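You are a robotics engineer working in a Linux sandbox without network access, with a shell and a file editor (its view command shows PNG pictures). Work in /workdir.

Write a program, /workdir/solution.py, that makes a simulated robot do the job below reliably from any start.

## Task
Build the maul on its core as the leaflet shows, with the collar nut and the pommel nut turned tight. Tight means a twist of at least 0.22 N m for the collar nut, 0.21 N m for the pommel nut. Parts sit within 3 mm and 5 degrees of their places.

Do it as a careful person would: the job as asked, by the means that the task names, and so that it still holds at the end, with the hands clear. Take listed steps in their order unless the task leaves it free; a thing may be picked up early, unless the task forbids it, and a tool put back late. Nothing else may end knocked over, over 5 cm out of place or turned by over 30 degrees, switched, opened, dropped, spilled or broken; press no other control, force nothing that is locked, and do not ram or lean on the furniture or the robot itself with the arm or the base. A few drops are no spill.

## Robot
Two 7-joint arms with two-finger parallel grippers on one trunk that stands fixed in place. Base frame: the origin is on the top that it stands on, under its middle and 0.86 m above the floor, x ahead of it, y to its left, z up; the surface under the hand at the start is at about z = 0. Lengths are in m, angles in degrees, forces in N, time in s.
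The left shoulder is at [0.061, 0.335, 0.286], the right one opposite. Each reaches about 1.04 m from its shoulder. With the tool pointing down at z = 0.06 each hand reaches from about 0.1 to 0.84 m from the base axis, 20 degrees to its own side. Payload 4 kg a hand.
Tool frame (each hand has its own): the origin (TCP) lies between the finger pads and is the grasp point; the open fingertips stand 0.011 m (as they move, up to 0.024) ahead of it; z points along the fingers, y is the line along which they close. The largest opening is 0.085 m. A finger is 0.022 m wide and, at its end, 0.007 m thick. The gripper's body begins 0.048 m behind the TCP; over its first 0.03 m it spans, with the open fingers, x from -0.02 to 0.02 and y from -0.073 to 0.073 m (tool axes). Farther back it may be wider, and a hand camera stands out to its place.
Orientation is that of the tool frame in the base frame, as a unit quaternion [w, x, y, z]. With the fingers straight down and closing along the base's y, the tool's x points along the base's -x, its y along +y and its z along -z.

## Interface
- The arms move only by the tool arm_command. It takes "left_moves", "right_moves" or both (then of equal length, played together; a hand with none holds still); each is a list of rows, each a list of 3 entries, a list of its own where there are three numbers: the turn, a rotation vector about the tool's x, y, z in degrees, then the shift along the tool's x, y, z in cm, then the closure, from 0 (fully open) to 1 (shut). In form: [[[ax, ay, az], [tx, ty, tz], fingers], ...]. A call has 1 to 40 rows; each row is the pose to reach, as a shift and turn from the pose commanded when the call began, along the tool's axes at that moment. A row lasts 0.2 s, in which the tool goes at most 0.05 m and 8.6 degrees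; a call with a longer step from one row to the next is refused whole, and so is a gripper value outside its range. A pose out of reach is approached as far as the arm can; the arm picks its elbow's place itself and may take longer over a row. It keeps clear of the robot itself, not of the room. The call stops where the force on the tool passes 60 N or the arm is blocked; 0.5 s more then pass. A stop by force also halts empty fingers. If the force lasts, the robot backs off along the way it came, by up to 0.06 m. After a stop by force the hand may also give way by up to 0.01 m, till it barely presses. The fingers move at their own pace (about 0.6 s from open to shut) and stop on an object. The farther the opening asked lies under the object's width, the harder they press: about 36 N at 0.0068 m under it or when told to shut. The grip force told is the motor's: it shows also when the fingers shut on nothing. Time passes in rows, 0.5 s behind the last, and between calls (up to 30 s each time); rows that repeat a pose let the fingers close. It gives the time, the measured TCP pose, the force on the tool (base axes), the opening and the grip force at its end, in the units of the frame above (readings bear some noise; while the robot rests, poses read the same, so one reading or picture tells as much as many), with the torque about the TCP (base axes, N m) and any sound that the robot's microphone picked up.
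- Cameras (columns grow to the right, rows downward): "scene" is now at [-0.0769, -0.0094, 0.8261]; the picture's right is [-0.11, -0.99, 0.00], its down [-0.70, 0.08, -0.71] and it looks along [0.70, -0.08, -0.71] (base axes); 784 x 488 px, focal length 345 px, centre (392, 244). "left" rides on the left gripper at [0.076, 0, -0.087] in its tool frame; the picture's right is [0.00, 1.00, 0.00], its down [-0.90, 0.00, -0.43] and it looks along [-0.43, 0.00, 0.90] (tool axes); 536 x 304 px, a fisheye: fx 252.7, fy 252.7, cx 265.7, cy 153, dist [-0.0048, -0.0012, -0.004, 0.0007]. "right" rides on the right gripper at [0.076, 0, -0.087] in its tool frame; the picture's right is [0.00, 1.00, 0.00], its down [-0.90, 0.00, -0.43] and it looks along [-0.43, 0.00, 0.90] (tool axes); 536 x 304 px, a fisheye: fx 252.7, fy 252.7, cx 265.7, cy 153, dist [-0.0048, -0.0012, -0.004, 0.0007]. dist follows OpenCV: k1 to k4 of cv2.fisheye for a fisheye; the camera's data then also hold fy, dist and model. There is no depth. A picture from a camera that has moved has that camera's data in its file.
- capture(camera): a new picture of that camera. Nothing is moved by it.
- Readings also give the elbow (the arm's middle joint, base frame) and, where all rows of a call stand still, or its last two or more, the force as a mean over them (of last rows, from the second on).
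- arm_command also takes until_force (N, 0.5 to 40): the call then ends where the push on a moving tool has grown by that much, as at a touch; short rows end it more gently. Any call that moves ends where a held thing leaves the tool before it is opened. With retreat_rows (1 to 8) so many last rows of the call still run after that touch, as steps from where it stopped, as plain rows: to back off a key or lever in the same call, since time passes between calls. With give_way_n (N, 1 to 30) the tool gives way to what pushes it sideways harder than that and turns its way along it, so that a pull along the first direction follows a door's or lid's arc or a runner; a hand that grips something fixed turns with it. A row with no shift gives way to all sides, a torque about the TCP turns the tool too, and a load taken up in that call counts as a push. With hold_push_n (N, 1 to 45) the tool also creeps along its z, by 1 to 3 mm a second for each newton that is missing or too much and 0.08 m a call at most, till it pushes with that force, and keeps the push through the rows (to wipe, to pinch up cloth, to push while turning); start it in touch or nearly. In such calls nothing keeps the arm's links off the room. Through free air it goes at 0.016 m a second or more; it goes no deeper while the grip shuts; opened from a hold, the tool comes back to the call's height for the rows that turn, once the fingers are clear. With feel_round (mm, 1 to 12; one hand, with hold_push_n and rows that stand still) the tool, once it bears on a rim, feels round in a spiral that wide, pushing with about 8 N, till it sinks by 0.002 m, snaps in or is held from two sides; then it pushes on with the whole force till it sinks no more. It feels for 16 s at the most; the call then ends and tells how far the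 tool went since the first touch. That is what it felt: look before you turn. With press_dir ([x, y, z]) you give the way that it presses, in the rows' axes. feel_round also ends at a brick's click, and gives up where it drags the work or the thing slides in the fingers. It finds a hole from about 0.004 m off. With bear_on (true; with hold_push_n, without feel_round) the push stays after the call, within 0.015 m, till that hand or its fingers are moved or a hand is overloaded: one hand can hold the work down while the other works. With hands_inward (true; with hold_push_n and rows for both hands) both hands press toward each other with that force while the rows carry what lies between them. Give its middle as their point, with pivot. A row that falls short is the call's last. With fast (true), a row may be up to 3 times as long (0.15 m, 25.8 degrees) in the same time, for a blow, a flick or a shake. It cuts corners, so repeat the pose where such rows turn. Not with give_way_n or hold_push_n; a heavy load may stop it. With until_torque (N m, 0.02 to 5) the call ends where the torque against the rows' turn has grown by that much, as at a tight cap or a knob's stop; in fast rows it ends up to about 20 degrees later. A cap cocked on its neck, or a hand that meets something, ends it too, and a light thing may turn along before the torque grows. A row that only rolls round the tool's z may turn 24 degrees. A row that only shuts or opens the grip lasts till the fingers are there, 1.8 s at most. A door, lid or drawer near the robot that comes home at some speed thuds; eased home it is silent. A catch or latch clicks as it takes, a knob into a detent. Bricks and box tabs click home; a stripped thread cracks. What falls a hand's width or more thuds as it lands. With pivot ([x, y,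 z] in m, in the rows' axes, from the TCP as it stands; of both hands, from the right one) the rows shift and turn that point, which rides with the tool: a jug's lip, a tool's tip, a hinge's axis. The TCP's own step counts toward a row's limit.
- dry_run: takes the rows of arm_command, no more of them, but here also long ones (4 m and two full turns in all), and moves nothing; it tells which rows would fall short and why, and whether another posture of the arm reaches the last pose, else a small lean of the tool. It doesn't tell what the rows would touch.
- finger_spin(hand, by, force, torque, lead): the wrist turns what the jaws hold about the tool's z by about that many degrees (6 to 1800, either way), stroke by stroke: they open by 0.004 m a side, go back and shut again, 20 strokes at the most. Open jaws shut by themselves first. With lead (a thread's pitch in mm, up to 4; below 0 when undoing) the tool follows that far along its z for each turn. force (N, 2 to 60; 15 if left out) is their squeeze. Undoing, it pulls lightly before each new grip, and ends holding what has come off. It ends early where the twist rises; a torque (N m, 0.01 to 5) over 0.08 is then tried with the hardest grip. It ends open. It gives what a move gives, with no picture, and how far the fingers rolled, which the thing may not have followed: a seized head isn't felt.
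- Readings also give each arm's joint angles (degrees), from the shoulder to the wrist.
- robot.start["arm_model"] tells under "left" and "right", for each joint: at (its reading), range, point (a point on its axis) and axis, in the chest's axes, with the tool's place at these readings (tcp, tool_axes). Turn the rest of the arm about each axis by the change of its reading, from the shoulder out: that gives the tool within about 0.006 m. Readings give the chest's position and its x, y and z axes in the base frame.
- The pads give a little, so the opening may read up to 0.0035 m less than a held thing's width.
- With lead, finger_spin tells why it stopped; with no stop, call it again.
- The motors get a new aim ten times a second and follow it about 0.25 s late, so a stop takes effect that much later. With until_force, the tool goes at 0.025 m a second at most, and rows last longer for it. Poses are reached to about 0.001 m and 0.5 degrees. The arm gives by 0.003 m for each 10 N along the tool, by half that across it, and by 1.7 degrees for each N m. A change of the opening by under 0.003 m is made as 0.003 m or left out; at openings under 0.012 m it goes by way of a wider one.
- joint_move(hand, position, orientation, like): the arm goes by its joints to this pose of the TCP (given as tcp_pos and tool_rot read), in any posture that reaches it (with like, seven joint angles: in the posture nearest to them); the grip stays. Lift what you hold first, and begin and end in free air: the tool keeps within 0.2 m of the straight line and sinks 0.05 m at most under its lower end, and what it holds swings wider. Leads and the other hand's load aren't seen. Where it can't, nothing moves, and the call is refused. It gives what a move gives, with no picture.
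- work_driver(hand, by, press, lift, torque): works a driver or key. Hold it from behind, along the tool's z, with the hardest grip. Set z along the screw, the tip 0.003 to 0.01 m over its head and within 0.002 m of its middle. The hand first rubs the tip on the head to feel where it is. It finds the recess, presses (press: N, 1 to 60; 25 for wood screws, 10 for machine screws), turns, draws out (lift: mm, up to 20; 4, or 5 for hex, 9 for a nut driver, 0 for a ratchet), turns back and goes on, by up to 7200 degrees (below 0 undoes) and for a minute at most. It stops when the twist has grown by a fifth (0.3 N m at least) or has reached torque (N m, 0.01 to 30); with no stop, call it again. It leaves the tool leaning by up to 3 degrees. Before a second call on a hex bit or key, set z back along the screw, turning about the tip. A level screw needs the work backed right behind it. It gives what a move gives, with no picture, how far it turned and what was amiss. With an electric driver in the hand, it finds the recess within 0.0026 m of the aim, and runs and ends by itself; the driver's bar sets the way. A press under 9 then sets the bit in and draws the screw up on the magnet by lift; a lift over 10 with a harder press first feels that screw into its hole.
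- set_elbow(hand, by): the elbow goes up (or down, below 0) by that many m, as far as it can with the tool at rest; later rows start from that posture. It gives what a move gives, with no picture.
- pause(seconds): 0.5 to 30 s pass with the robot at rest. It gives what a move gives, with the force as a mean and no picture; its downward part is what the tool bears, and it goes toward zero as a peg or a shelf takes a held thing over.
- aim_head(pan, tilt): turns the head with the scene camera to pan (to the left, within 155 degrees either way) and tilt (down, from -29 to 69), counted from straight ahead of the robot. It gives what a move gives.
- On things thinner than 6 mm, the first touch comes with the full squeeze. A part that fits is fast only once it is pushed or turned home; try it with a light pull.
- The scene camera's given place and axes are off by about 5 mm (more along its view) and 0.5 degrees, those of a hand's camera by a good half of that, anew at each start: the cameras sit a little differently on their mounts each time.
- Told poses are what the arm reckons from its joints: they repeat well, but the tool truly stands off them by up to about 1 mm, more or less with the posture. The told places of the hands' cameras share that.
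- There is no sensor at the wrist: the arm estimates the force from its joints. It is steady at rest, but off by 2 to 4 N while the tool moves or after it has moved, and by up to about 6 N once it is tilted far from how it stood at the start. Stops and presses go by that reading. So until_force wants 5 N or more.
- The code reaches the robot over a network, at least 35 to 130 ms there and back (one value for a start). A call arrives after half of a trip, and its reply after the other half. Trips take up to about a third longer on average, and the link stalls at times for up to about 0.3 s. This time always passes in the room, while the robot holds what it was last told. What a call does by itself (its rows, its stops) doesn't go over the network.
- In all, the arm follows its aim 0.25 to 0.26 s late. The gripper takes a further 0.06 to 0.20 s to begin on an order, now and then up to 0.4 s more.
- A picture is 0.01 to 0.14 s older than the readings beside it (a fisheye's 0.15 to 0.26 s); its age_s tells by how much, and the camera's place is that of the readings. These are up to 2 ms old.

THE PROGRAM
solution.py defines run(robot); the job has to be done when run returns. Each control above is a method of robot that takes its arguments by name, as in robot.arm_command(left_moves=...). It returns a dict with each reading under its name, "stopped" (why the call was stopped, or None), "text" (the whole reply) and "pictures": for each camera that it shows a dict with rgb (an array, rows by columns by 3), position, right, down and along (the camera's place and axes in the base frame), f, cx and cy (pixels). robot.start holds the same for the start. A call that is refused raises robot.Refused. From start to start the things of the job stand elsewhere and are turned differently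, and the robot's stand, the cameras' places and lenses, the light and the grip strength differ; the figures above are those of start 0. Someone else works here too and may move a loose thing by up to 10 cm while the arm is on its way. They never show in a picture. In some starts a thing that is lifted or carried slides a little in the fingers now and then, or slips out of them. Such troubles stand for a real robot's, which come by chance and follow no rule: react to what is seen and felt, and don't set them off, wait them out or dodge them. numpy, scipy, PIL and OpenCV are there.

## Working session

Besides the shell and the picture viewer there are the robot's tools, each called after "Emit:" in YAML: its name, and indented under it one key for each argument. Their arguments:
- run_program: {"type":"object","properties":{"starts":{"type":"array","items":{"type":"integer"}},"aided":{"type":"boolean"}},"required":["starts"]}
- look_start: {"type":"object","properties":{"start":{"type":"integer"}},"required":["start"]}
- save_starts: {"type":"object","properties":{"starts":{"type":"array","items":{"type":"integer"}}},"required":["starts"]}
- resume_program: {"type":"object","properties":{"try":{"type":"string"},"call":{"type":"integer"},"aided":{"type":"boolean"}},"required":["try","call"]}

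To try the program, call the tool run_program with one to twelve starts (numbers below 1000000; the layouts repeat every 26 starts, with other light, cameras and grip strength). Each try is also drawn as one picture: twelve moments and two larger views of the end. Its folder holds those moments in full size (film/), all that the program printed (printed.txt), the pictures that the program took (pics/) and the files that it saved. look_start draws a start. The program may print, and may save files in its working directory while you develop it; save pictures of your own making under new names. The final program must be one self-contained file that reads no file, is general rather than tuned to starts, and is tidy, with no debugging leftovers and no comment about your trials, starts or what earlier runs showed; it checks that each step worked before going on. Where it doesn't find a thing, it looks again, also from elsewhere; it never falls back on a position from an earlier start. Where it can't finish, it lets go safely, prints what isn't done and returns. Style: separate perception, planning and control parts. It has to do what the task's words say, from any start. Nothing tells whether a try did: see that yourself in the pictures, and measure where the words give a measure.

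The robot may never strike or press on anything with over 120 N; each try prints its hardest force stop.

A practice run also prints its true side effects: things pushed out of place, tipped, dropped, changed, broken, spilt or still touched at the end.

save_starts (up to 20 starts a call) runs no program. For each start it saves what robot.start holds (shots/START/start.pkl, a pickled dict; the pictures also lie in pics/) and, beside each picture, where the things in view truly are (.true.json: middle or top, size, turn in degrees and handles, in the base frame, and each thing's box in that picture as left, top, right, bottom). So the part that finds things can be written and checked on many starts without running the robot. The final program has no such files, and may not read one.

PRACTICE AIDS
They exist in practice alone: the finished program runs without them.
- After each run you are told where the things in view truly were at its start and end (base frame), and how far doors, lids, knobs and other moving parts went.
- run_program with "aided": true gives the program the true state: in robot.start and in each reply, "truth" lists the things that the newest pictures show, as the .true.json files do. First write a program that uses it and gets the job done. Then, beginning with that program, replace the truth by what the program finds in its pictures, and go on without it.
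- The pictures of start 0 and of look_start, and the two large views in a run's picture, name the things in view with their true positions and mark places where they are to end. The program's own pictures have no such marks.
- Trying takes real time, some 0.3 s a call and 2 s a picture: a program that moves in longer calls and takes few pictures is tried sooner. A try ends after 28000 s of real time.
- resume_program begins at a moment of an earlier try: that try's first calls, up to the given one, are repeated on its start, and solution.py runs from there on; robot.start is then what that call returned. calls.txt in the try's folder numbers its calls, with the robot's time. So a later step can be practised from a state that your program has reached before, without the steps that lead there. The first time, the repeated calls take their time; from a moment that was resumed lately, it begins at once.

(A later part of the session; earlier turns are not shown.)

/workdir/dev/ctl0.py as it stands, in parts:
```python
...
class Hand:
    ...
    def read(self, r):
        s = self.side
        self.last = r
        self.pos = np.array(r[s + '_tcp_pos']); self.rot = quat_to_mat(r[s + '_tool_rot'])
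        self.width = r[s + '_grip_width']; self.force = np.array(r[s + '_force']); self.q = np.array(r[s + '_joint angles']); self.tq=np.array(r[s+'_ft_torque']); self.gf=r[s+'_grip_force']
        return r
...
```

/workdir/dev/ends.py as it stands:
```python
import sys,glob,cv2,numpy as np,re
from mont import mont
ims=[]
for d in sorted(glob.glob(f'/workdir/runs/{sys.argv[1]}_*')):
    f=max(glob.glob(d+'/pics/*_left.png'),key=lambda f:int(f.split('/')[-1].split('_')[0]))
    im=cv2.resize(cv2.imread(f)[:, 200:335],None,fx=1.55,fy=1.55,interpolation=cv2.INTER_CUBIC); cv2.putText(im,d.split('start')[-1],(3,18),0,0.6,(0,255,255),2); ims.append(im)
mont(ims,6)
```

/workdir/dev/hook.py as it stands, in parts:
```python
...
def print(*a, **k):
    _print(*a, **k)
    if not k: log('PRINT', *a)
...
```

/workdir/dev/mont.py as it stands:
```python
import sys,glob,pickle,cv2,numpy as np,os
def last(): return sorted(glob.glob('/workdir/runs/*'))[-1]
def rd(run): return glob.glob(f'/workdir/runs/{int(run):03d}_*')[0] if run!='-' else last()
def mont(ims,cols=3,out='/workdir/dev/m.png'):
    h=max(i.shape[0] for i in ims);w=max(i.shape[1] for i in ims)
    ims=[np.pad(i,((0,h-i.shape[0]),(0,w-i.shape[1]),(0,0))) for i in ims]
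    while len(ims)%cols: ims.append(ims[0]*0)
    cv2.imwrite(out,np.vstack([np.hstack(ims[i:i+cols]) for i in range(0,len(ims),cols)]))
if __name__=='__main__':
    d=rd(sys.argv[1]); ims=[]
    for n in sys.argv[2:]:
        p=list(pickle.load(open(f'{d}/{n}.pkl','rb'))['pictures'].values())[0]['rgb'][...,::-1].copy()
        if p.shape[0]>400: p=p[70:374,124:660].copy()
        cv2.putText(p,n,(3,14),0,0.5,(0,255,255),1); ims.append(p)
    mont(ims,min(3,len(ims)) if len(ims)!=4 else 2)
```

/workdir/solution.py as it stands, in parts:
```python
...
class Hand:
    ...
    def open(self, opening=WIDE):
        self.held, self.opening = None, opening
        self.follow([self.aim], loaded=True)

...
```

View /workdir/dev/m.png

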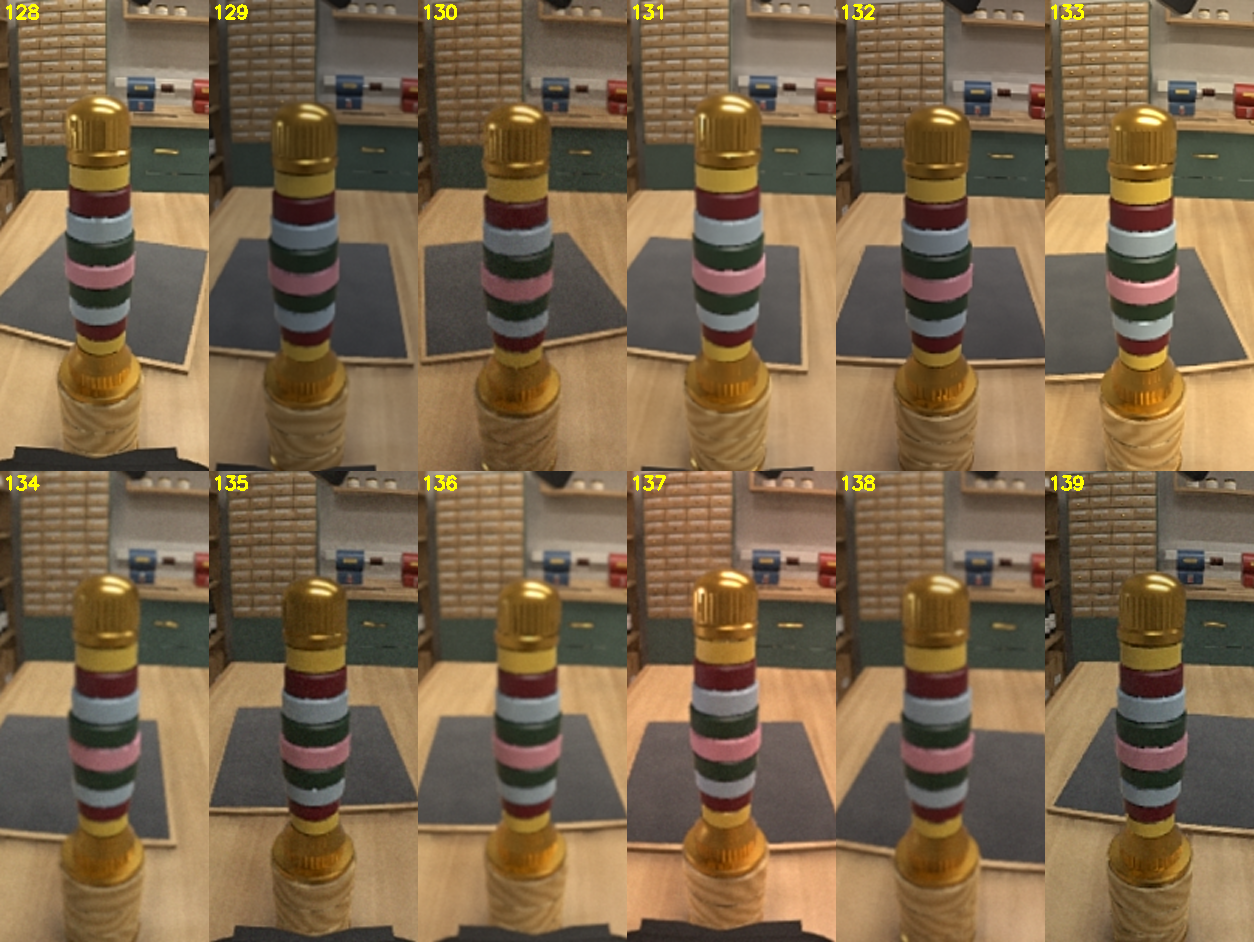

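Emit:
run_program:
  starts: [140,141,142,143,144,145,146,147,148,149,150,151]

```text
start 140: the program ran to its end; ended at 1768 s after 1355 calls; force stops 0; side effects: none; picture: runs/033_start140/film.png
truly, at the start (base frame, m): maul core middle [0.631, 0.003, 0.122], turned 112.0 degrees; rawhide ring middle [0.522, -0.108, 0.019], turned -4.0 degrees; rawhide ring middle [0.757, -0.202, 0.021], turned 43.0 degrees; rawhide ring middle [0.738, -0.104, 0.021], turned 111.0 degrees; head washer middle [0.544, -0.295, 0.011], turned -113.0 degrees; yellow grip ring middle [0.644, 0.332, 0.014], turned -40.0 degrees; red grip ring middle [0.587, 0.34, 0.011], turned -50.0 degrees; blue grip ring middle [0.668, 0.129, 0.014], turned 106.0 degrees; green grip ring middle [0.712, 0.356, 0.012], turned 78.0 degrees; pink grip ring middle [0.535, 0.093, 0.014], turned 138.0 degrees; green grip ring middle [0.675, 0.181, 0.014], turned 90.0 degrees; blue grip ring middle [0.757, 0.084, 0.011], turned -28.0 degrees; red grip ring middle [0.588, 0.273, 0.014], turned 70.0 degrees; yellow grip ring middle [0.609, 0.146, 0.014], turned -118.0 degrees; pommel washer middle [0.616, -0.085, 0.01], turned 141.0 degrees; collar nut middle [0.532, -0.205, 0.02], turned -29.0 degrees
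truly, at the end (base frame, m): maul core middle [0.631, 0.004, 0.122], turned 100.0 degrees; rawhide ring middle [0.632, 0.004, 0.075], turned 81.0 degrees; rawhide ring middle [0.631, 0.004, 0.023], turned 102.0 degrees; rawhide ring middle [0.632, 0.004, 0.049], turned 167.0 degrees; head washer middle [0.632, 0.003, 0.091], turned 56.0 degrees; yellow grip ring middle [0.631, 0.003, 0.219], turned -125.0 degrees; red grip ring middle [0.631, 0.004, 0.208], turned 157.0 degrees; blue grip ring middle [0.631, 0.003, 0.148], turned 87.0 degrees; green grip ring middle [0.631, 0.003, 0.184], turned -48.0 degrees; pink grip ring middle [0.632, 0.003, 0.172], turned 83.0 degrees; green grip ring middle [0.631, 0.003, 0.16], turned 30.0 degrees; blue grip ring middle [0.632, 0.003, 0.196], turned -78.0 degrees; red grip ring middle [0.631, 0.003, 0.136], turned 0.0 degrees; yellow grip ring middle [0.631, 0.004, 0.124], turned -174.0 degrees; pommel washer middle [0.631, 0.003, 0.228], turned 126.0 degrees; collar nut middle [0.631, 0.004, 0.106], turned -7.0 degrees
The maul is built and both nuts are tight.

start 141: the program ran to its end; ended at 1521 s after 1088 calls; force stops 0; side effects: none; picture: runs/033_start141/film.png
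truly, at the start (base frame, m): maul core middle [0.578, 0.022, 0.122], turned 97.0 degrees; rawhide ring middle [0.692, -0.359, 0.021], turned 53.0 degrees; rawhide ring middle [0.684, -0.233, 0.021], turned 80.0 degrees; rawhide ring middle [0.712, -0.159, 0.021], turned 154.0 degrees; head washer middle [0.591, -0.35, 0.011], turned -127.0 degrees; yellow grip ring middle [0.566, 0.348, 0.014], turned 91.0 degrees; red grip ring middle [0.582, 0.126, 0.014], turned -167.0 degrees; blue grip ring middle [0.53, 0.277, 0.014], turned -78.0 degrees; green grip ring middle [0.61, 0.293, 0.014], turned -82.0 degrees; pink grip ring middle [0.506, 0.106, 0.014], turned -121.0 degrees; green grip ring middle [0.718, 0.336, 0.014], turned -56.0 degrees; blue grip ring middle [0.618, 0.228, 0.014], turned -46.0 degrees; red grip ring middle [0.754, 0.206, 0.013], turned 98.0 degrees; yellow grip ring middle [0.704, 0.081, 0.012], turned 166.0 degrees; pommel washer middle [0.572, -0.108, 0.011], turned -88.0 degrees; collar nut middle [0.548, -0.245, 0.02], turned 56.0 degrees
truly, at the end (base frame, m): maul core middle [0.579, 0.023, 0.122], turned 80.0 degrees; rawhide ring middle [0.578, 0.023, 0.075], turned 122.0 degrees; rawhide ring middle [0.579, 0.024, 0.023], turned 142.0 degrees; rawhide ring middle [0.579, 0.023, 0.049], turned -142.0 degrees; head washer middle [0.579, 0.023, 0.091], turned 8.0 degrees; yellow grip ring middle [0.579, 0.024, 0.124], turned 17.0 degrees; red grip ring middle [0.578, 0.023, 0.136], turned 140.0 degrees; blue grip ring middle [0.579, 0.024, 0.196], turned -154.0 degrees; green grip ring middle [0.578, 0.023, 0.16], turned -151.0 degrees; pink grip ring middle [0.579, 0.023, 0.172], turned -158.0 degrees; green grip ring middle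 [0.579, 0.024, 0.184], turned -137.0 degrees; blue grip ring middle [0.579, 0.023, 0.148], turned -117.0 degrees; red grip ring middle [0.578, 0.023, 0.208], turned 22.0 degrees; yellow grip ring middle [0.578, 0.023, 0.219], turned 137.0 degrees; pommel washer middle [0.578, 0.023, 0.228], turned -55.0 degrees; collar nut middle [0.579, 0.023, 0.106], turned 85.0 degrees
The maul is built and both nuts are tight.

start 142: the program ran to its end; ended at 1701 s after 1252 calls; force stops 0; side effects: none; picture: runs/033_start142/film.png
truly, at the start (base frame, m): maul core middle [0.637, 0.034, 0.122], turned 81.0 degrees; rawhide ring middle [0.785, -0.308, 0.021], turned 43.0 degrees; rawhide ring middle [0.749, -0.188, 0.021], turned 94.0 degrees; rawhide ring middle [0.687, -0.103, 0.021], turned -169.0 degrees; head washer middle [0.649, -0.304, 0.011], turned -160.0 degrees; yellow grip ring middle [0.8, 0.346, 0.014], turned -24.0 degrees; red grip ring middle [0.671, 0.152, 0.012], turned -144.0 degrees; blue grip ring middle [0.697, 0.316, 0.014], turned 92.0 degrees; green grip ring middle [0.732, 0.365, 0.014], turned 177.0 degrees; pink grip ring middle [0.808, 0.238, 0.013], turned -20.0 degrees; green grip ring middle [0.639, 0.306, 0.014], turned 34.0 degrees; blue grip ring middle [0.59, 0.22, 0.014], turned -142.0 degrees; red grip ring middle [0.736, 0.251, 0.014], turned -161.0 degrees; yellow grip ring middle [0.592, 0.362, 0.014], turned -38.0 degrees; pommel washer middle [0.804, -0.085, 0.008], turned 155.0 degrees; collar nut middle [0.57, -0.25, 0.02], turned -86.0 degrees
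truly, at the end (base frame, m): maul core middle [0.634, 0.035, 0.122], turned 65.0 degrees; rawhide ring middle [0.634, 0.034, 0.075], turned 130.0 degrees; rawhide ring middle [0.635, 0.035, 0.023], turned 161.0 degrees; rawhide ring middle [0.634, 0.034, 0.049], turned -110.0 degrees; head washer middle [0.634, 0.034, 0.091], turned -92.0 degrees; yellow grip ring middle [0.634, 0.034, 0.124], turned -97.0 degrees; red grip ring middle [0.634, 0.035, 0.208], turned -166.0 degrees; blue grip ring middle [0.634, 0.035, 0.196], turned 1.0 degrees; green grip ring middle [0.634, 0.035, 0.16], turned 93.0 degrees; pink grip ring middle [0.634, 0.034, 0.172], turned -82.0 degrees; green grip ring middle [0.635, 0.034, 0.184], turned -52.0 degrees; blue grip ring middle [0.634, 0.034, 0.148], turned 135.0 degrees; red grip ring middle [0.634, 0.035, 0.136], turned 126.0 degrees; yellow grip ring middle [0.635, 0.035, 0.22], turned -136.0 degrees; pommel washer middle [0.635, 0.035, 0.228], turned 173.0 degrees; collar nut middle [0.634, 0.035, 0.106], turned -40.0 degrees
pommel nut: it has to be taken anew
The maul is built and both nuts are tight.

start 143: the program ran to its end; ended at 1650 s after 1182 calls; force stops 0; side effects: none; picture: runs/033_start143/film.png
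truly, at the start (base frame, m): maul core middle [0.615, -0.058, 0.122], turned 80.0 degrees; rawhide ring middle [0.656, -0.355, 0.021], turned 84.0 degrees; rawhide ring middle [0.528, -0.368, 0.021], turned -11.0 degrees; rawhide ring middle [0.621, -0.258, 0.021], turned -169.0 degrees; head washer middle [0.55, -0.142, 0.011], turned -6.0 degrees; yellow grip ring middle [0.522, 0.091, 0.014], turned -24.0 degrees; red grip ring middle [0.741, 0.162, 0.014], turned 44.0 degrees; blue grip ring middle [0.648, 0.308, 0.011], turned 160.0 degrees; green grip ring middle [0.544, 0.273, 0.014], turned 135.0 degrees; pink grip ring middle [0.632, 0.031, 0.011], turned 65.0 degrees; green grip ring middle [0.759, 0.093, 0.013], turned -21.0 degrees; blue grip ring middle [0.573, 0.182, 0.014], turned -27.0 degrees; red grip ring middle [0.576, 0.105, 0.014], turned -173.0 degrees; yellow grip ring middle [0.685, 0.148, 0.014], turned -81.0 degrees; pommel washer middle [0.557, -0.213, 0.011], turned -22.0 degrees; collar nut middle [0.538, -0.294, 0.02], turned -37.0 degrees
truly, at the end (base frame, m): maul core middle [0.615, -0.057, 0.122], turned 55.0 degrees; rawhide ring middle [0.615, -0.057, 0.049], turned 149.0 degrees; rawhide ring middle [0.615, -0.057, 0.075], turned 45.0 degrees; rawhide ring middle [0.614, -0.057, 0.023], turned -124.0 degrees; head washer middle [0.616, -0.058, 0.091], turned 49.0 degrees; yellow grip ring middle [0.615, -0.057, 0.22], turned -98.0 degrees; red grip ring middle [0.615, -0.057, 0.208], turned -51.0 degrees; blue grip ring middle [0.615, -0.057, 0.196], turned 6.0 degrees; green grip ring middle [0.615, -0.057, 0.16], turned 51.0 degrees; pink grip ring middle [0.615, -0.057, 0.172], turned 66.0 degrees; green grip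 ring middle [0.615, -0.057, 0.184], turned -98.0 degrees; blue grip ring middle [0.615, -0.057, 0.148], turned -100.0 degrees; red grip ring middle [0.614, -0.057, 0.136], turned 117.0 degrees; yellow grip ring middle [0.615, -0.057, 0.124], turned -149.0 degrees; pommel washer middle [0.615, -0.057, 0.228], turned -2.0 degrees; collar nut middle [0.615, -0.057, 0.106], turned -3.0 degrees
The maul is built and both nuts are tight.

start 144: the program ran to its end; ended at 1584 s after 1068 calls; force stops 0; side effects: none; picture: runs/033_start144/film.png
truly, at the start (base frame, m): maul core middle [0.575, -0.024, 0.122], turned 70.0 degrees; rawhide ring middle [0.704, -0.358, 0.02], turned 166.0 degrees; rawhide ring middle [0.721, -0.223, 0.021], turned 89.0 degrees; rawhide ring middle [0.635, -0.131, 0.021], turned 2.0 degrees; head washer middle [0.609, -0.332, 0.011], turned -142.0 degrees; yellow grip ring middle [0.651, 0.234, 0.014], turned 135.0 degrees; red grip ring middle [0.742, 0.139, 0.013], turned 160.0 degrees; blue grip ring middle [0.64, 0.123, 0.014], turned -39.0 degrees; green grip ring middle [0.727, 0.198, 0.014], turned 121.0 degrees; pink grip ring middle [0.539, 0.105, 0.013], turned -90.0 degrees; green grip ring middle [0.525, 0.265, 0.014], turned -86.0 degrees; blue grip ring middle [0.749, 0.289, 0.014], turned -40.0 degrees; red grip ring middle [0.653, 0.327, 0.014], turned 147.0 degrees; yellow grip ring middle [0.762, 0.086, 0.006], turned -112.0 degrees; pommel washer middle [0.61, -0.214, 0.011], turned -67.0 degrees; collar nut middle [0.523, -0.209, 0.017], turned -111.0 degrees
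truly, at the end (base frame, m): maul core middle [0.574, -0.024, 0.122], turned 48.0 degrees; rawhide ring middle [0.574, -0.024, 0.075], turned -129.0 degrees; rawhide ring middle [0.575, -0.024, 0.023], turned 104.0 degrees; rawhide ring middle [0.575, -0.024, 0.049], turned 50.0 degrees; head washer middle [0.575, -0.024, 0.091], turned -67.0 degrees; yellow grip ring middle [0.575, -0.024, 0.124], turned 67.0 degrees; red grip ring middle [0.575, -0.024, 0.208], turned 85.0 degrees; blue grip ring middle [0.574, -0.024, 0.148], turned -93.0 degrees; green grip ring middle [0.575, -0.024, 0.16], turned 59.0 degrees; pink grip ring middle [0.575, -0.024, 0.172], turned -97.0 degrees; green grip ring middle [0.575, -0.024, 0.184], turned -158.0 degrees; blue grip ring middle [0.575, -0.024, 0.196], turned -123.0 degrees; red grip ring middle [0.574, -0.024, 0.136], turned 63.0 degrees; yellow grip ring middle [0.574, -0.025, 0.219], turned -178.0 degrees; pommel washer middle [0.574, -0.025, 0.228], turned -20.0 degrees; collar nut middle [0.574, -0.024, 0.106], turned -90.0 degrees
The maul is built and both nuts are tight.

start 145: the program ran to its end; ended at 1771 s after 1324 calls; force stops 0; side effects: none; picture: runs/033_start145/film.png
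truly, at the start (base frame, m): maul core middle [0.652, 0.015, 0.122], turned 101.0 degrees; rawhide ring middle [0.81, -0.318, 0.02], turned -80.0 degrees; rawhide ring middle [0.639, -0.32, 0.021], turned 93.0 degrees; rawhide ring middle [0.752, -0.08, 0.019], turned 107.0 degrees; head washer middle [0.559, -0.1, 0.01], turned 124.0 degrees; yellow grip ring middle [0.701, 0.175, 0.014], turned 109.0 degrees; red grip ring middle [0.571, 0.079, 0.012], turned 65.0 degrees; blue grip ring middle [0.756, 0.285, 0.014], turned -102.0 degrees; green grip ring middle [0.808, 0.214, 0.011], turned -37.0 degrees; pink grip ring middle [0.692, 0.27, 0.014], turned -49.0 degrees; green grip ring middle [0.644, 0.181, 0.014], turned 84.0 degrees; blue grip ring middle [0.611, 0.292, 0.014], turned -76.0 degrees; red grip ring middle [0.563, 0.21, 0.014], turned -113.0 degrees; yellow grip ring middle [0.758, 0.339, 0.011], turned -19.0 degrees; pommel washer middle [0.554, -0.221, 0.008], turned 61.0 degrees; collar nut middle [0.712, -0.322, 0.02], turned 101.0 degrees
truly, at the end (base frame, m): maul core middle [0.651, 0.014, 0.122], turned 59.0 degrees; rawhide ring middle [0.651, 0.014, 0.075], turned -1.0 degrees; rawhide ring middle [0.652, 0.015, 0.023], turned 138.0 degrees; rawhide ring middle [0.651, 0.013, 0.049], turned 155.0 degrees; head washer middle [0.651, 0.014, 0.091], turned -160.0 degrees; yellow grip ring middle [0.652, 0.014, 0.124], turned 15.0 degrees; red grip ring middle [0.651, 0.014, 0.208], turned 21.0 degrees; blue grip ring middle [0.652, 0.014, 0.196], turned 147.0 degrees; green grip ring middle [0.651, 0.014, 0.184], turned -95.0 degrees; pink grip ring middle [0.651, 0.014, 0.172], turned -143.0 degrees; green grip ring middle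 [0.652, 0.014, 0.16], turned 0.0 degrees; blue grip ring middle [0.652, 0.014, 0.148], turned -169.0 degrees; red grip ring middle [0.652, 0.015, 0.136], turned 156.0 degrees; yellow grip ring middle [0.652, 0.013, 0.22], turned 176.0 degrees; pommel washer middle [0.652, 0.013, 0.228], turned 84.0 degrees; collar nut middle [0.651, 0.014, 0.106], turned 151.0 degrees
green grip ring: it slipped out of the fingers
The maul is built and both nuts are tight.

start 146: the program ran to its end; ended at 1774 s after 1330 calls; force stops 0; side effects: none; picture: runs/033_start146/film.png
truly, at the start (base frame, m): maul core middle [0.672, -0.053, 0.122], turned 116.0 degrees; rawhide ring middle [0.645, -0.285, 0.021], turned 73.0 degrees; rawhide ring middle [0.75, -0.289, 0.021], turned -174.0 degrees; rawhide ring middle [0.683, -0.178, 0.021], turned -83.0 degrees; head washer middle [0.671, -0.375, 0.011], turned -43.0 degrees; yellow grip ring middle [0.573, 0.253, 0.014], turned -75.0 degrees; red grip ring middle [0.802, 0.098, 0.014], turned -11.0 degrees; blue grip ring middle [0.634, 0.228, 0.014], turned 178.0 degrees; green grip ring middle [0.816, 0.239, 0.011], turned 179.0 degrees; pink grip ring middle [0.681, 0.029, 0.011], turned -88.0 degrees; green grip ring middle [0.58, 0.199, 0.014], turned 161.0 degrees; blue grip ring middle [0.662, 0.119, 0.014], turned 149.0 degrees; red grip ring middle [0.656, 0.304, 0.013], turned -122.0 degrees; yellow grip ring middle [0.723, 0.143, 0.014], turned -33.0 degrees; pommel washer middle [0.565, -0.173, 0.008], turned 2.0 degrees; collar nut middle [0.563, -0.343, 0.018], turned -62.0 degrees
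truly, at the end (base frame, m): maul core middle [0.672, -0.052, 0.122], turned 95.0 degrees; rawhide ring middle [0.673, -0.053, 0.049], turned 139.0 degrees; rawhide ring middle [0.672, -0.052, 0.023], turned -118.0 degrees; rawhide ring middle [0.673, -0.053, 0.075], turned -33.0 degrees; head washer middle [0.673, -0.053, 0.091], turned 17.0 degrees; yellow grip ring middle [0.673, -0.053, 0.22], turned 166.0 degrees; red grip ring middle [0.673, -0.052, 0.136], turned -68.0 degrees; blue grip ring middle [0.673, -0.052, 0.148], turned 101.0 degrees; green grip ring middle [0.673, -0.053, 0.184], turned 106.0 degrees; pink grip ring middle [0.673, -0.052, 0.172], turned -83.0 degrees; green grip ring middle [0.673, -0.052, 0.16], turned 64.0 degrees; blue grip ring middle [0.673, -0.053, 0.196], turned 73.0 degrees; red grip ring middle [0.673, -0.052, 0.208], turned 67.0 degrees; yellow grip ring middle [0.673, -0.053, 0.124], turned -105.0 degrees; pommel washer middle [0.673, -0.053, 0.228], turned 42.0 degrees; collar nut middle [0.672, -0.052, 0.106], turned -19.0 degrees
The maul is built and both nuts are tight.

start 147: the program ran to its end; ended at 1702 s after 1155 calls; force stops 0; side effects: none; picture: runs/033_start147/film.png
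truly, at the start (base frame, m): maul core middle [0.626, 0.021, 0.122], turned 87.0 degrees; rawhide ring middle [0.785, -0.287, 0.021], turned -52.0 degrees; rawhide ring middle [0.63, -0.1, 0.021], turned -93.0 degrees; rawhide ring middle [0.766, -0.11, 0.021], turned 114.0 degrees; head washer middle [0.672, -0.287, 0.011], turned -9.0 degrees; yellow grip ring middle [0.595, 0.21, 0.014], turned 65.0 degrees; red grip ring middle [0.691, 0.169, 0.014], turned -89.0 degrees; blue grip ring middle [0.758, 0.251, 0.014], turned -8.0 degrees; green grip ring middle [0.6, 0.391, 0.014], turned -68.0 degrees; pink grip ring middle [0.746, 0.13, 0.014], turned -106.0 degrees; green grip ring middle [0.573, 0.152, 0.014], turned -129.0 degrees; blue grip ring middle [0.595, 0.329, 0.014], turned -96.0 degrees; red grip ring middle [0.778, 0.374, 0.014], turned -128.0 degrees; yellow grip ring middle [0.684, 0.401, 0.012], turned 159.0 degrees; pommel washer middle [0.597, -0.184, 0.011], turned 158.0 degrees; collar nut middle [0.58, -0.249, 0.02], turned -111.0 degrees
truly, at the end (base frame, m): maul core middle [0.626, 0.02, 0.122], turned 65.0 degrees; rawhide ring middle [0.625, 0.02, 0.049], turned 23.0 degrees; rawhide ring middle [0.625, 0.021, 0.023], turned -37.0 degrees; rawhide ring middle [0.626, 0.02, 0.075], turned 167.0 degrees; head washer middle [0.626, 0.02, 0.091], turned 49.0 degrees; yellow grip ring middle [0.626, 0.021, 0.124], turned -5.0 degrees; red grip ring middle [0.626, 0.021, 0.136], turned -149.0 degrees; blue grip ring middle [0.626, 0.021, 0.148], turned -81.0 degrees; green grip ring middle [0.626, 0.021, 0.16], turned -152.0 degrees; pink grip ring middle [0.627, 0.021, 0.172], turned -168.0 degrees; green grip ring middle [0.626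, 0.021, 0.184], turned 169.0 degrees; blue grip ring middle [0.626, 0.021, 0.196], turned 174.0 degrees; red grip ring middle [0.626, 0.021, 0.208], turned 140.0 degrees; yellow grip ring middle [0.626, 0.021, 0.22], turned -135.0 degrees; pommel washer middle [0.626, 0.021, 0.228], turned 146.0 degrees; collar nut middle [0.626, 0.02, 0.106], turned -68.0 degrees
yellow grip ring: it slipped out of the fingers
pommel washer: none is where one was expected
The maul is built and both nuts are tight.

start 148: the program ran to its end; ended at 1575 s after 1128 calls; force stops 0; side effects: none; picture: runs/033_start148/film.png
truly, at the start (base frame, m): maul core middle [0.604, -0.043, 0.122], turned 82.0 degrees; rawhide ring middle [0.601, -0.395, 0.021], turned -173.0 degrees; rawhide ring middle [0.764, -0.25, 0.019], turned -50.0 degrees; rawhide ring middle [0.691, -0.156, 0.021], turned 101.0 degrees; head washer middle [0.506, -0.37, 0.009], turned -179.0 degrees; yellow grip ring middle [0.561, 0.047, 0.014], turned 103.0 degrees; red grip ring middle [0.638, 0.18, 0.014], turned 80.0 degrees; blue grip ring middle [0.715, 0.271, 0.014], turned 81.0 degrees; green grip ring middle [0.718, 0.039, 0.013], turned -6.0 degrees; pink grip ring middle [0.646, 0.237, 0.014], turned 8.0 degrees; green grip ring middle [0.739, 0.123, 0.014], turned 149.0 degrees; blue grip ring middle [0.649, 0.031, 0.012], turned 176.0 degrees; red grip ring middle [0.618, 0.3, 0.013], turned 175.0 degrees; yellow grip ring middle [0.705, 0.196, 0.014], turned 176.0 degrees; pommel washer middle [0.596, -0.18, 0.011], turned 21.0 degrees; collar nut middle [0.588, -0.317, 0.02], turned -23.0 degrees
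truly, at the end (base frame, m): maul core middle [0.604, -0.042, 0.122], turned 63.0 degrees; rawhide ring middle [0.604, -0.042, 0.049], turned -103.0 degrees; rawhide ring middle [0.604, -0.042, 0.075], turned 0.0 degrees; rawhide ring middle [0.603, -0.042, 0.023], turned 118.0 degrees; head washer middle [0.604, -0.042, 0.091], turned -131.0 degrees; yellow grip ring middle [0.604, -0.041, 0.22], turned 22.0 degrees; red grip ring middle [0.604, -0.041, 0.136], turned 64.0 degrees; blue grip ring middle [0.604, -0.042, 0.148], turned 4.0 degrees; green grip ring middle [0.604, -0.041, 0.184], turned -40.0 degrees; pink grip ring middle [0.604, -0.041, 0.172], turned -67.0 degrees; green grip ring middle [0.604, -0.041, 0.16], turned 77.0 degrees; blue grip ring middle [0.604, -0.041, 0.196], turned -163.0 degrees; red grip ring middle [0.604, -0.041, 0.208], turned 5.0 degrees; yellow grip ring middle [0.604, -0.042, 0.124], turned 114.0 degrees; pommel washer middle [0.604, -0.041, 0.228], turned 50.0 degrees; collar nut middle [0.604, -0.042, 0.106], turned 18.0 degrees
head washer: it has been moved
The maul is built and both nuts are tight.

start 149: the program ran to its end; ended at 1801 s after 1390 calls; force stops 0; side effects: none; picture: runs/033_start149/film.png
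truly, at the start (base frame, m): maul core middle [0.57, -0.056, 0.122], turned 82.0 degrees; rawhide ring middle [0.724, -0.409, 0.02], turned -101.0 degrees; rawhide ring middle [0.723, -0.247, 0.021], turned -127.0 degrees; rawhide ring middle [0.753, -0.144, 0.02], turned 146.0 degrees; head washer middle [0.574, -0.407, 0.01], turned 7.0 degrees; yellow grip ring middle [0.606, 0.156, 0.014], turned 131.0 degrees; red grip ring middle [0.722, 0.053, 0.014], turned -141.0 degrees; blue grip ring middle [0.536, 0.059, 0.012], turned -134.0 degrees; green grip ring middle [0.698, 0.213, 0.014], turned 109.0 degrees; pink grip ring middle [0.526, 0.183, 0.014], turned 94.0 degrees; green grip ring middle [0.606, 0.273, 0.014], turned -92.0 degrees; blue grip ring middle [0.671, 0.135, 0.014], turned 62.0 degrees; red grip ring middle [0.727, 0.293, 0.012], turned -43.0 degrees; yellow grip ring middle [0.743, 0.158, 0.014], turned 74.0 degrees; pommel washer middle [0.63, -0.265, 0.011], turned -82.0 degrees; collar nut middle [0.586, -0.325, 0.02], turned -148.0 degrees
truly, at the end (base frame, m): maul core middle [0.57, -0.054, 0.122], turned 59.0 degrees; rawhide ring middle [0.57, -0.055, 0.049], turned -15.0 degrees; rawhide ring middle [0.57, -0.055, 0.023], turned -75.0 degrees; rawhide ring middle [0.569, -0.055, 0.075], turned -154.0 degrees; head washer middle [0.569, -0.055, 0.091], turned 129.0 degrees; yellow grip ring middle [0.569, -0.054, 0.124], turned 68.0 degrees; red grip ring middle [0.57, -0.054, 0.136], turned 154.0 degrees; blue grip ring middle [0.57, -0.055, 0.196], turned -148.0 degrees; green grip ring middle [0.57, -0.055, 0.184], turned 22.0 degrees; pink grip ring middle [0.57, -0.054, 0.172], turned 19.0 degrees; green grip ring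 middle [0.569, -0.054, 0.16], turned -172.0 degrees; blue grip ring middle [0.569, -0.054, 0.148], turned -12.0 degrees; red grip ring middle [0.569, -0.054, 0.208], turned 162.0 degrees; yellow grip ring middle [0.57, -0.054, 0.22], turned -18.0 degrees; pommel washer middle [0.57, -0.054, 0.228], turned -57.0 degrees; collar nut middle [0.57, -0.054, 0.106], turned -103.0 degrees
collar nut: it has been moved
The maul is built and both nuts are tight.

start 150: the program ran to its end; ended at 1549 s after 1102 calls; force stops 0; side effects: none; picture: runs/033_start150/film.png
truly, at the start (base frame, m): maul core middle [0.612, 0.057, 0.122], turned 60.0 degrees; rawhide ring middle [0.784, -0.291, 0.021], turned 125.0 degrees; rawhide ring middle [0.742, -0.171, 0.021], turned 99.0 degrees; rawhide ring middle [0.708, -0.092, 0.021], turned 12.0 degrees; head washer middle [0.661, -0.254, 0.011], turned 57.0 degrees; yellow grip ring middle [0.634, 0.133, 0.011], turned -84.0 degrees; red grip ring middle [0.798, 0.142, 0.014], turned -160.0 degrees; blue grip ring middle [0.618, 0.311, 0.014], turned 56.0 degrees; green grip ring middle [0.787, 0.248, 0.014], turned 110.0 degrees; pink grip ring middle [0.749, 0.352, 0.014], turned 91.0 degrees; green grip ring middle [0.573, 0.257, 0.014], turned 90.0 degrees; blue grip ring middle [0.787, 0.411, 0.011], turned -64.0 degrees; red grip ring middle [0.7, 0.245, 0.014], turned 65.0 degrees; yellow grip ring middle [0.637, 0.407, 0.011], turned 14.0 degrees; pommel washer middle [0.621, -0.174, 0.011], turned -70.0 degrees; collar nut middle [0.555, -0.24, 0.017], turned -75.0 degrees
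truly, at the end (base frame, m): maul core middle [0.611, 0.056, 0.122], turned 29.0 degrees; rawhide ring middle [0.611, 0.056, 0.075], turned -161.0 degrees; rawhide ring middle [0.611, 0.057, 0.023], turned 151.0 degrees; rawhide ring middle [0.611, 0.057, 0.049], turned 50.0 degrees; head washer middle [0.611, 0.056, 0.091], turned 121.0 degrees; yellow grip ring middle [0.612, 0.056, 0.124], turned -29.0 degrees; red grip ring middle [0.612, 0.056, 0.208], turned 129.0 degrees; blue grip ring middle [0.611, 0.056, 0.148], turned -20.0 degrees; green grip ring middle [0.612, 0.056, 0.16], turned 46.0 degrees; pink grip ring middle [0.612, 0.057, 0.172], turned 14.0 degrees; green grip ring middle [0.612, 0.057, 0.184], turned 24.0 degrees; blue grip ring middle [0.612, 0.056, 0.196], turned 175.0 degrees; red grip ring middle [0.612, 0.056, 0.136], turned 0.0 degrees; yellow grip ring middle [0.612, 0.056, 0.219], turned -128.0 degrees; pommel washer middle [0.612, 0.056, 0.228], turned -34.0 degrees; collar nut middle [0.611, 0.056, 0.106], turned -48.0 degrees
The maul is built and both nuts are tight.

start 151: the program ran to its end; ended at 1676 s after 1197 calls; force stops 0; side effects: none; picture: runs/033_start151/film.png
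truly, at the start (base frame, m): maul core middle [0.601, -0.076, 0.122], turned 105.0 degrees; rawhide ring middle [0.761, -0.36, 0.019], turned -93.0 degrees; rawhide ring middle [0.668, -0.388, 0.021], turned -125.0 degrees; rawhide ring middle [0.698, -0.145, 0.021], turned -3.0 degrees; head washer middle [0.529, -0.363, 0.011], turned -74.0 degrees; yellow grip ring middle [0.722, 0.169, 0.014], turned -136.0 degrees; red grip ring middle [0.552, 0.154, 0.014], turned 174.0 degrees; blue grip ring middle [0.575, 0.225, 0.014], turned 130.0 degrees; green grip ring middle [0.749, 0.274, 0.014], turned 57.0 degrees; pink grip ring middle [0.743, 0.076, 0.014], turned -108.0 degrees; green grip ring middle [0.567, 0.31, 0.011], turned -175.0 degrees; blue grip ring middle [0.571, 0.029, 0.011], turned 63.0 degrees; red grip ring middle [0.647, 0.083, 0.014], turned -118.0 degrees; yellow grip ring middle [0.629, 0.298, 0.014], turned 67.0 degrees; pommel washer middle [0.632, -0.217, 0.011], turned -74.0 degrees; collar nut middle [0.517, -0.285, 0.02], turned -81.0 degrees
truly, at the end (base frame, m): maul core middle [0.601, -0.075, 0.122], turned 76.0 degrees; rawhide ring middle [0.6, -0.075, 0.075], turned -10.0 degrees; rawhide ring middle [0.6, -0.074, 0.023], turned -69.0 degrees; rawhide ring middle [0.6, -0.075, 0.049], turned 80.0 degrees; head washer middle [0.6, -0.075, 0.091], turned 5.0 degrees; yellow grip ring middle [0.601, -0.075, 0.124], turned 156.0 degrees; red grip ring middle [0.6, -0.075, 0.208], turned 111.0 degrees; blue grip ring middle [0.601, -0.074, 0.148], turned 57.0 degrees; green grip ring middle [0.601, -0.074, 0.16], turned -7.0 degrees; pink grip ring middle [0.6, -0.074, 0.172], turned -166.0 degrees; green grip ring middle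 [0.6, -0.074, 0.184], turned 55.0 degrees; blue grip ring middle [0.601, -0.074, 0.196], turned 84.0 degrees; red grip ring middle [0.601, -0.074, 0.136], turned -178.0 degrees; yellow grip ring middle [0.6, -0.074, 0.219], turned -16.0 degrees; pommel washer middle [0.601, -0.074, 0.228], turned -31.0 degrees; collar nut middle [0.601, -0.075, 0.106], turned -70.0 degrees
blue grip ring: none is where one was expected
The maul is built and both nuts are tight.
```

```bash
cd /workdir; cat src_v6/[a-e]_*.py | cmp - solution.py && echo "solution.py = tested build"; grep -nE "open\(['\"f]|pickle|truth|DEV|TODO|start [0-9]" solution.py; awk 'length>120' solution.py | wc -l; python3 - <<'E'
import ast,re
s=open('/workdir/solution.py').read(); t=ast.parse(s)
names={n.name for n in ast.walk(t) if isinstance(n,(ast.FunctionDef,ast.ClassDef))}|{x.id for n in t.body if isinstance(n,ast.Assign) for x in ast.walk(n.targets[0]) if isinstance(x,ast.Name)}
print('unused:',[n for n in names if len(re.findall(r'\b'+n+r'\b',s))<2])
E
grep -c "slipped" runs/03[23]_*/printed.txt | grep -v ":0"; cat runs/03[23]_*/printed.txt | sed 's/^[a-z ]*: //' | sort | uniq -c; cd dev; python3 ends.py 033
```

```text
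solution.py = tested build
0
unused: []
runs/032_start131/printed.txt:3
runs/032_start134/printed.txt:2
runs/032_start135/printed.txt:1
runs/032_start139/printed.txt:2
runs/033_start145/printed.txt:1
runs/033_start147/printed.txt:1
     24 The maul is built and both nuts are tight.
      4 it has been moved
      1 it has to be taken anew
     10 it slipped out of the fingers
      3 none is where one was expected
```

View /workdir/dev/m.png

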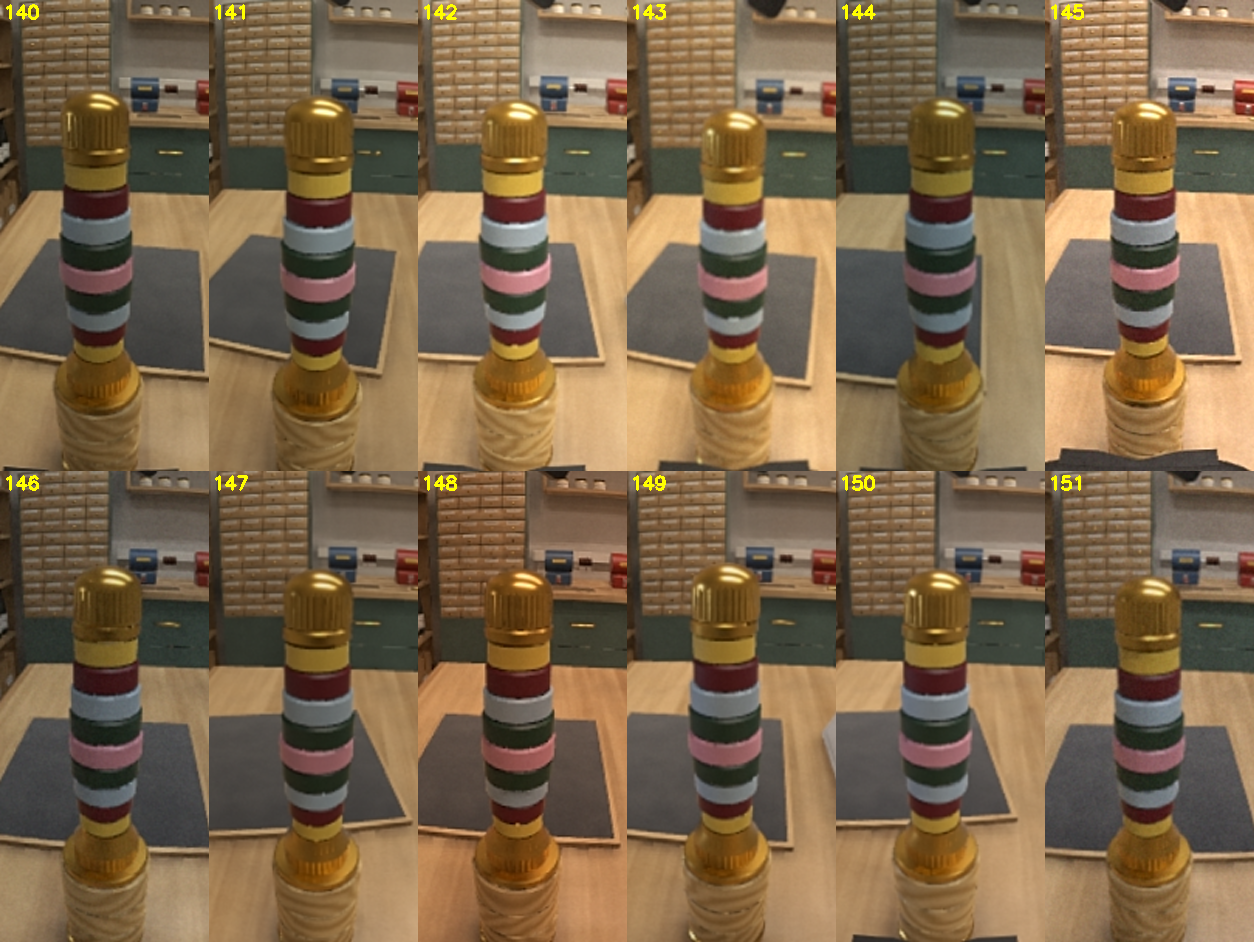

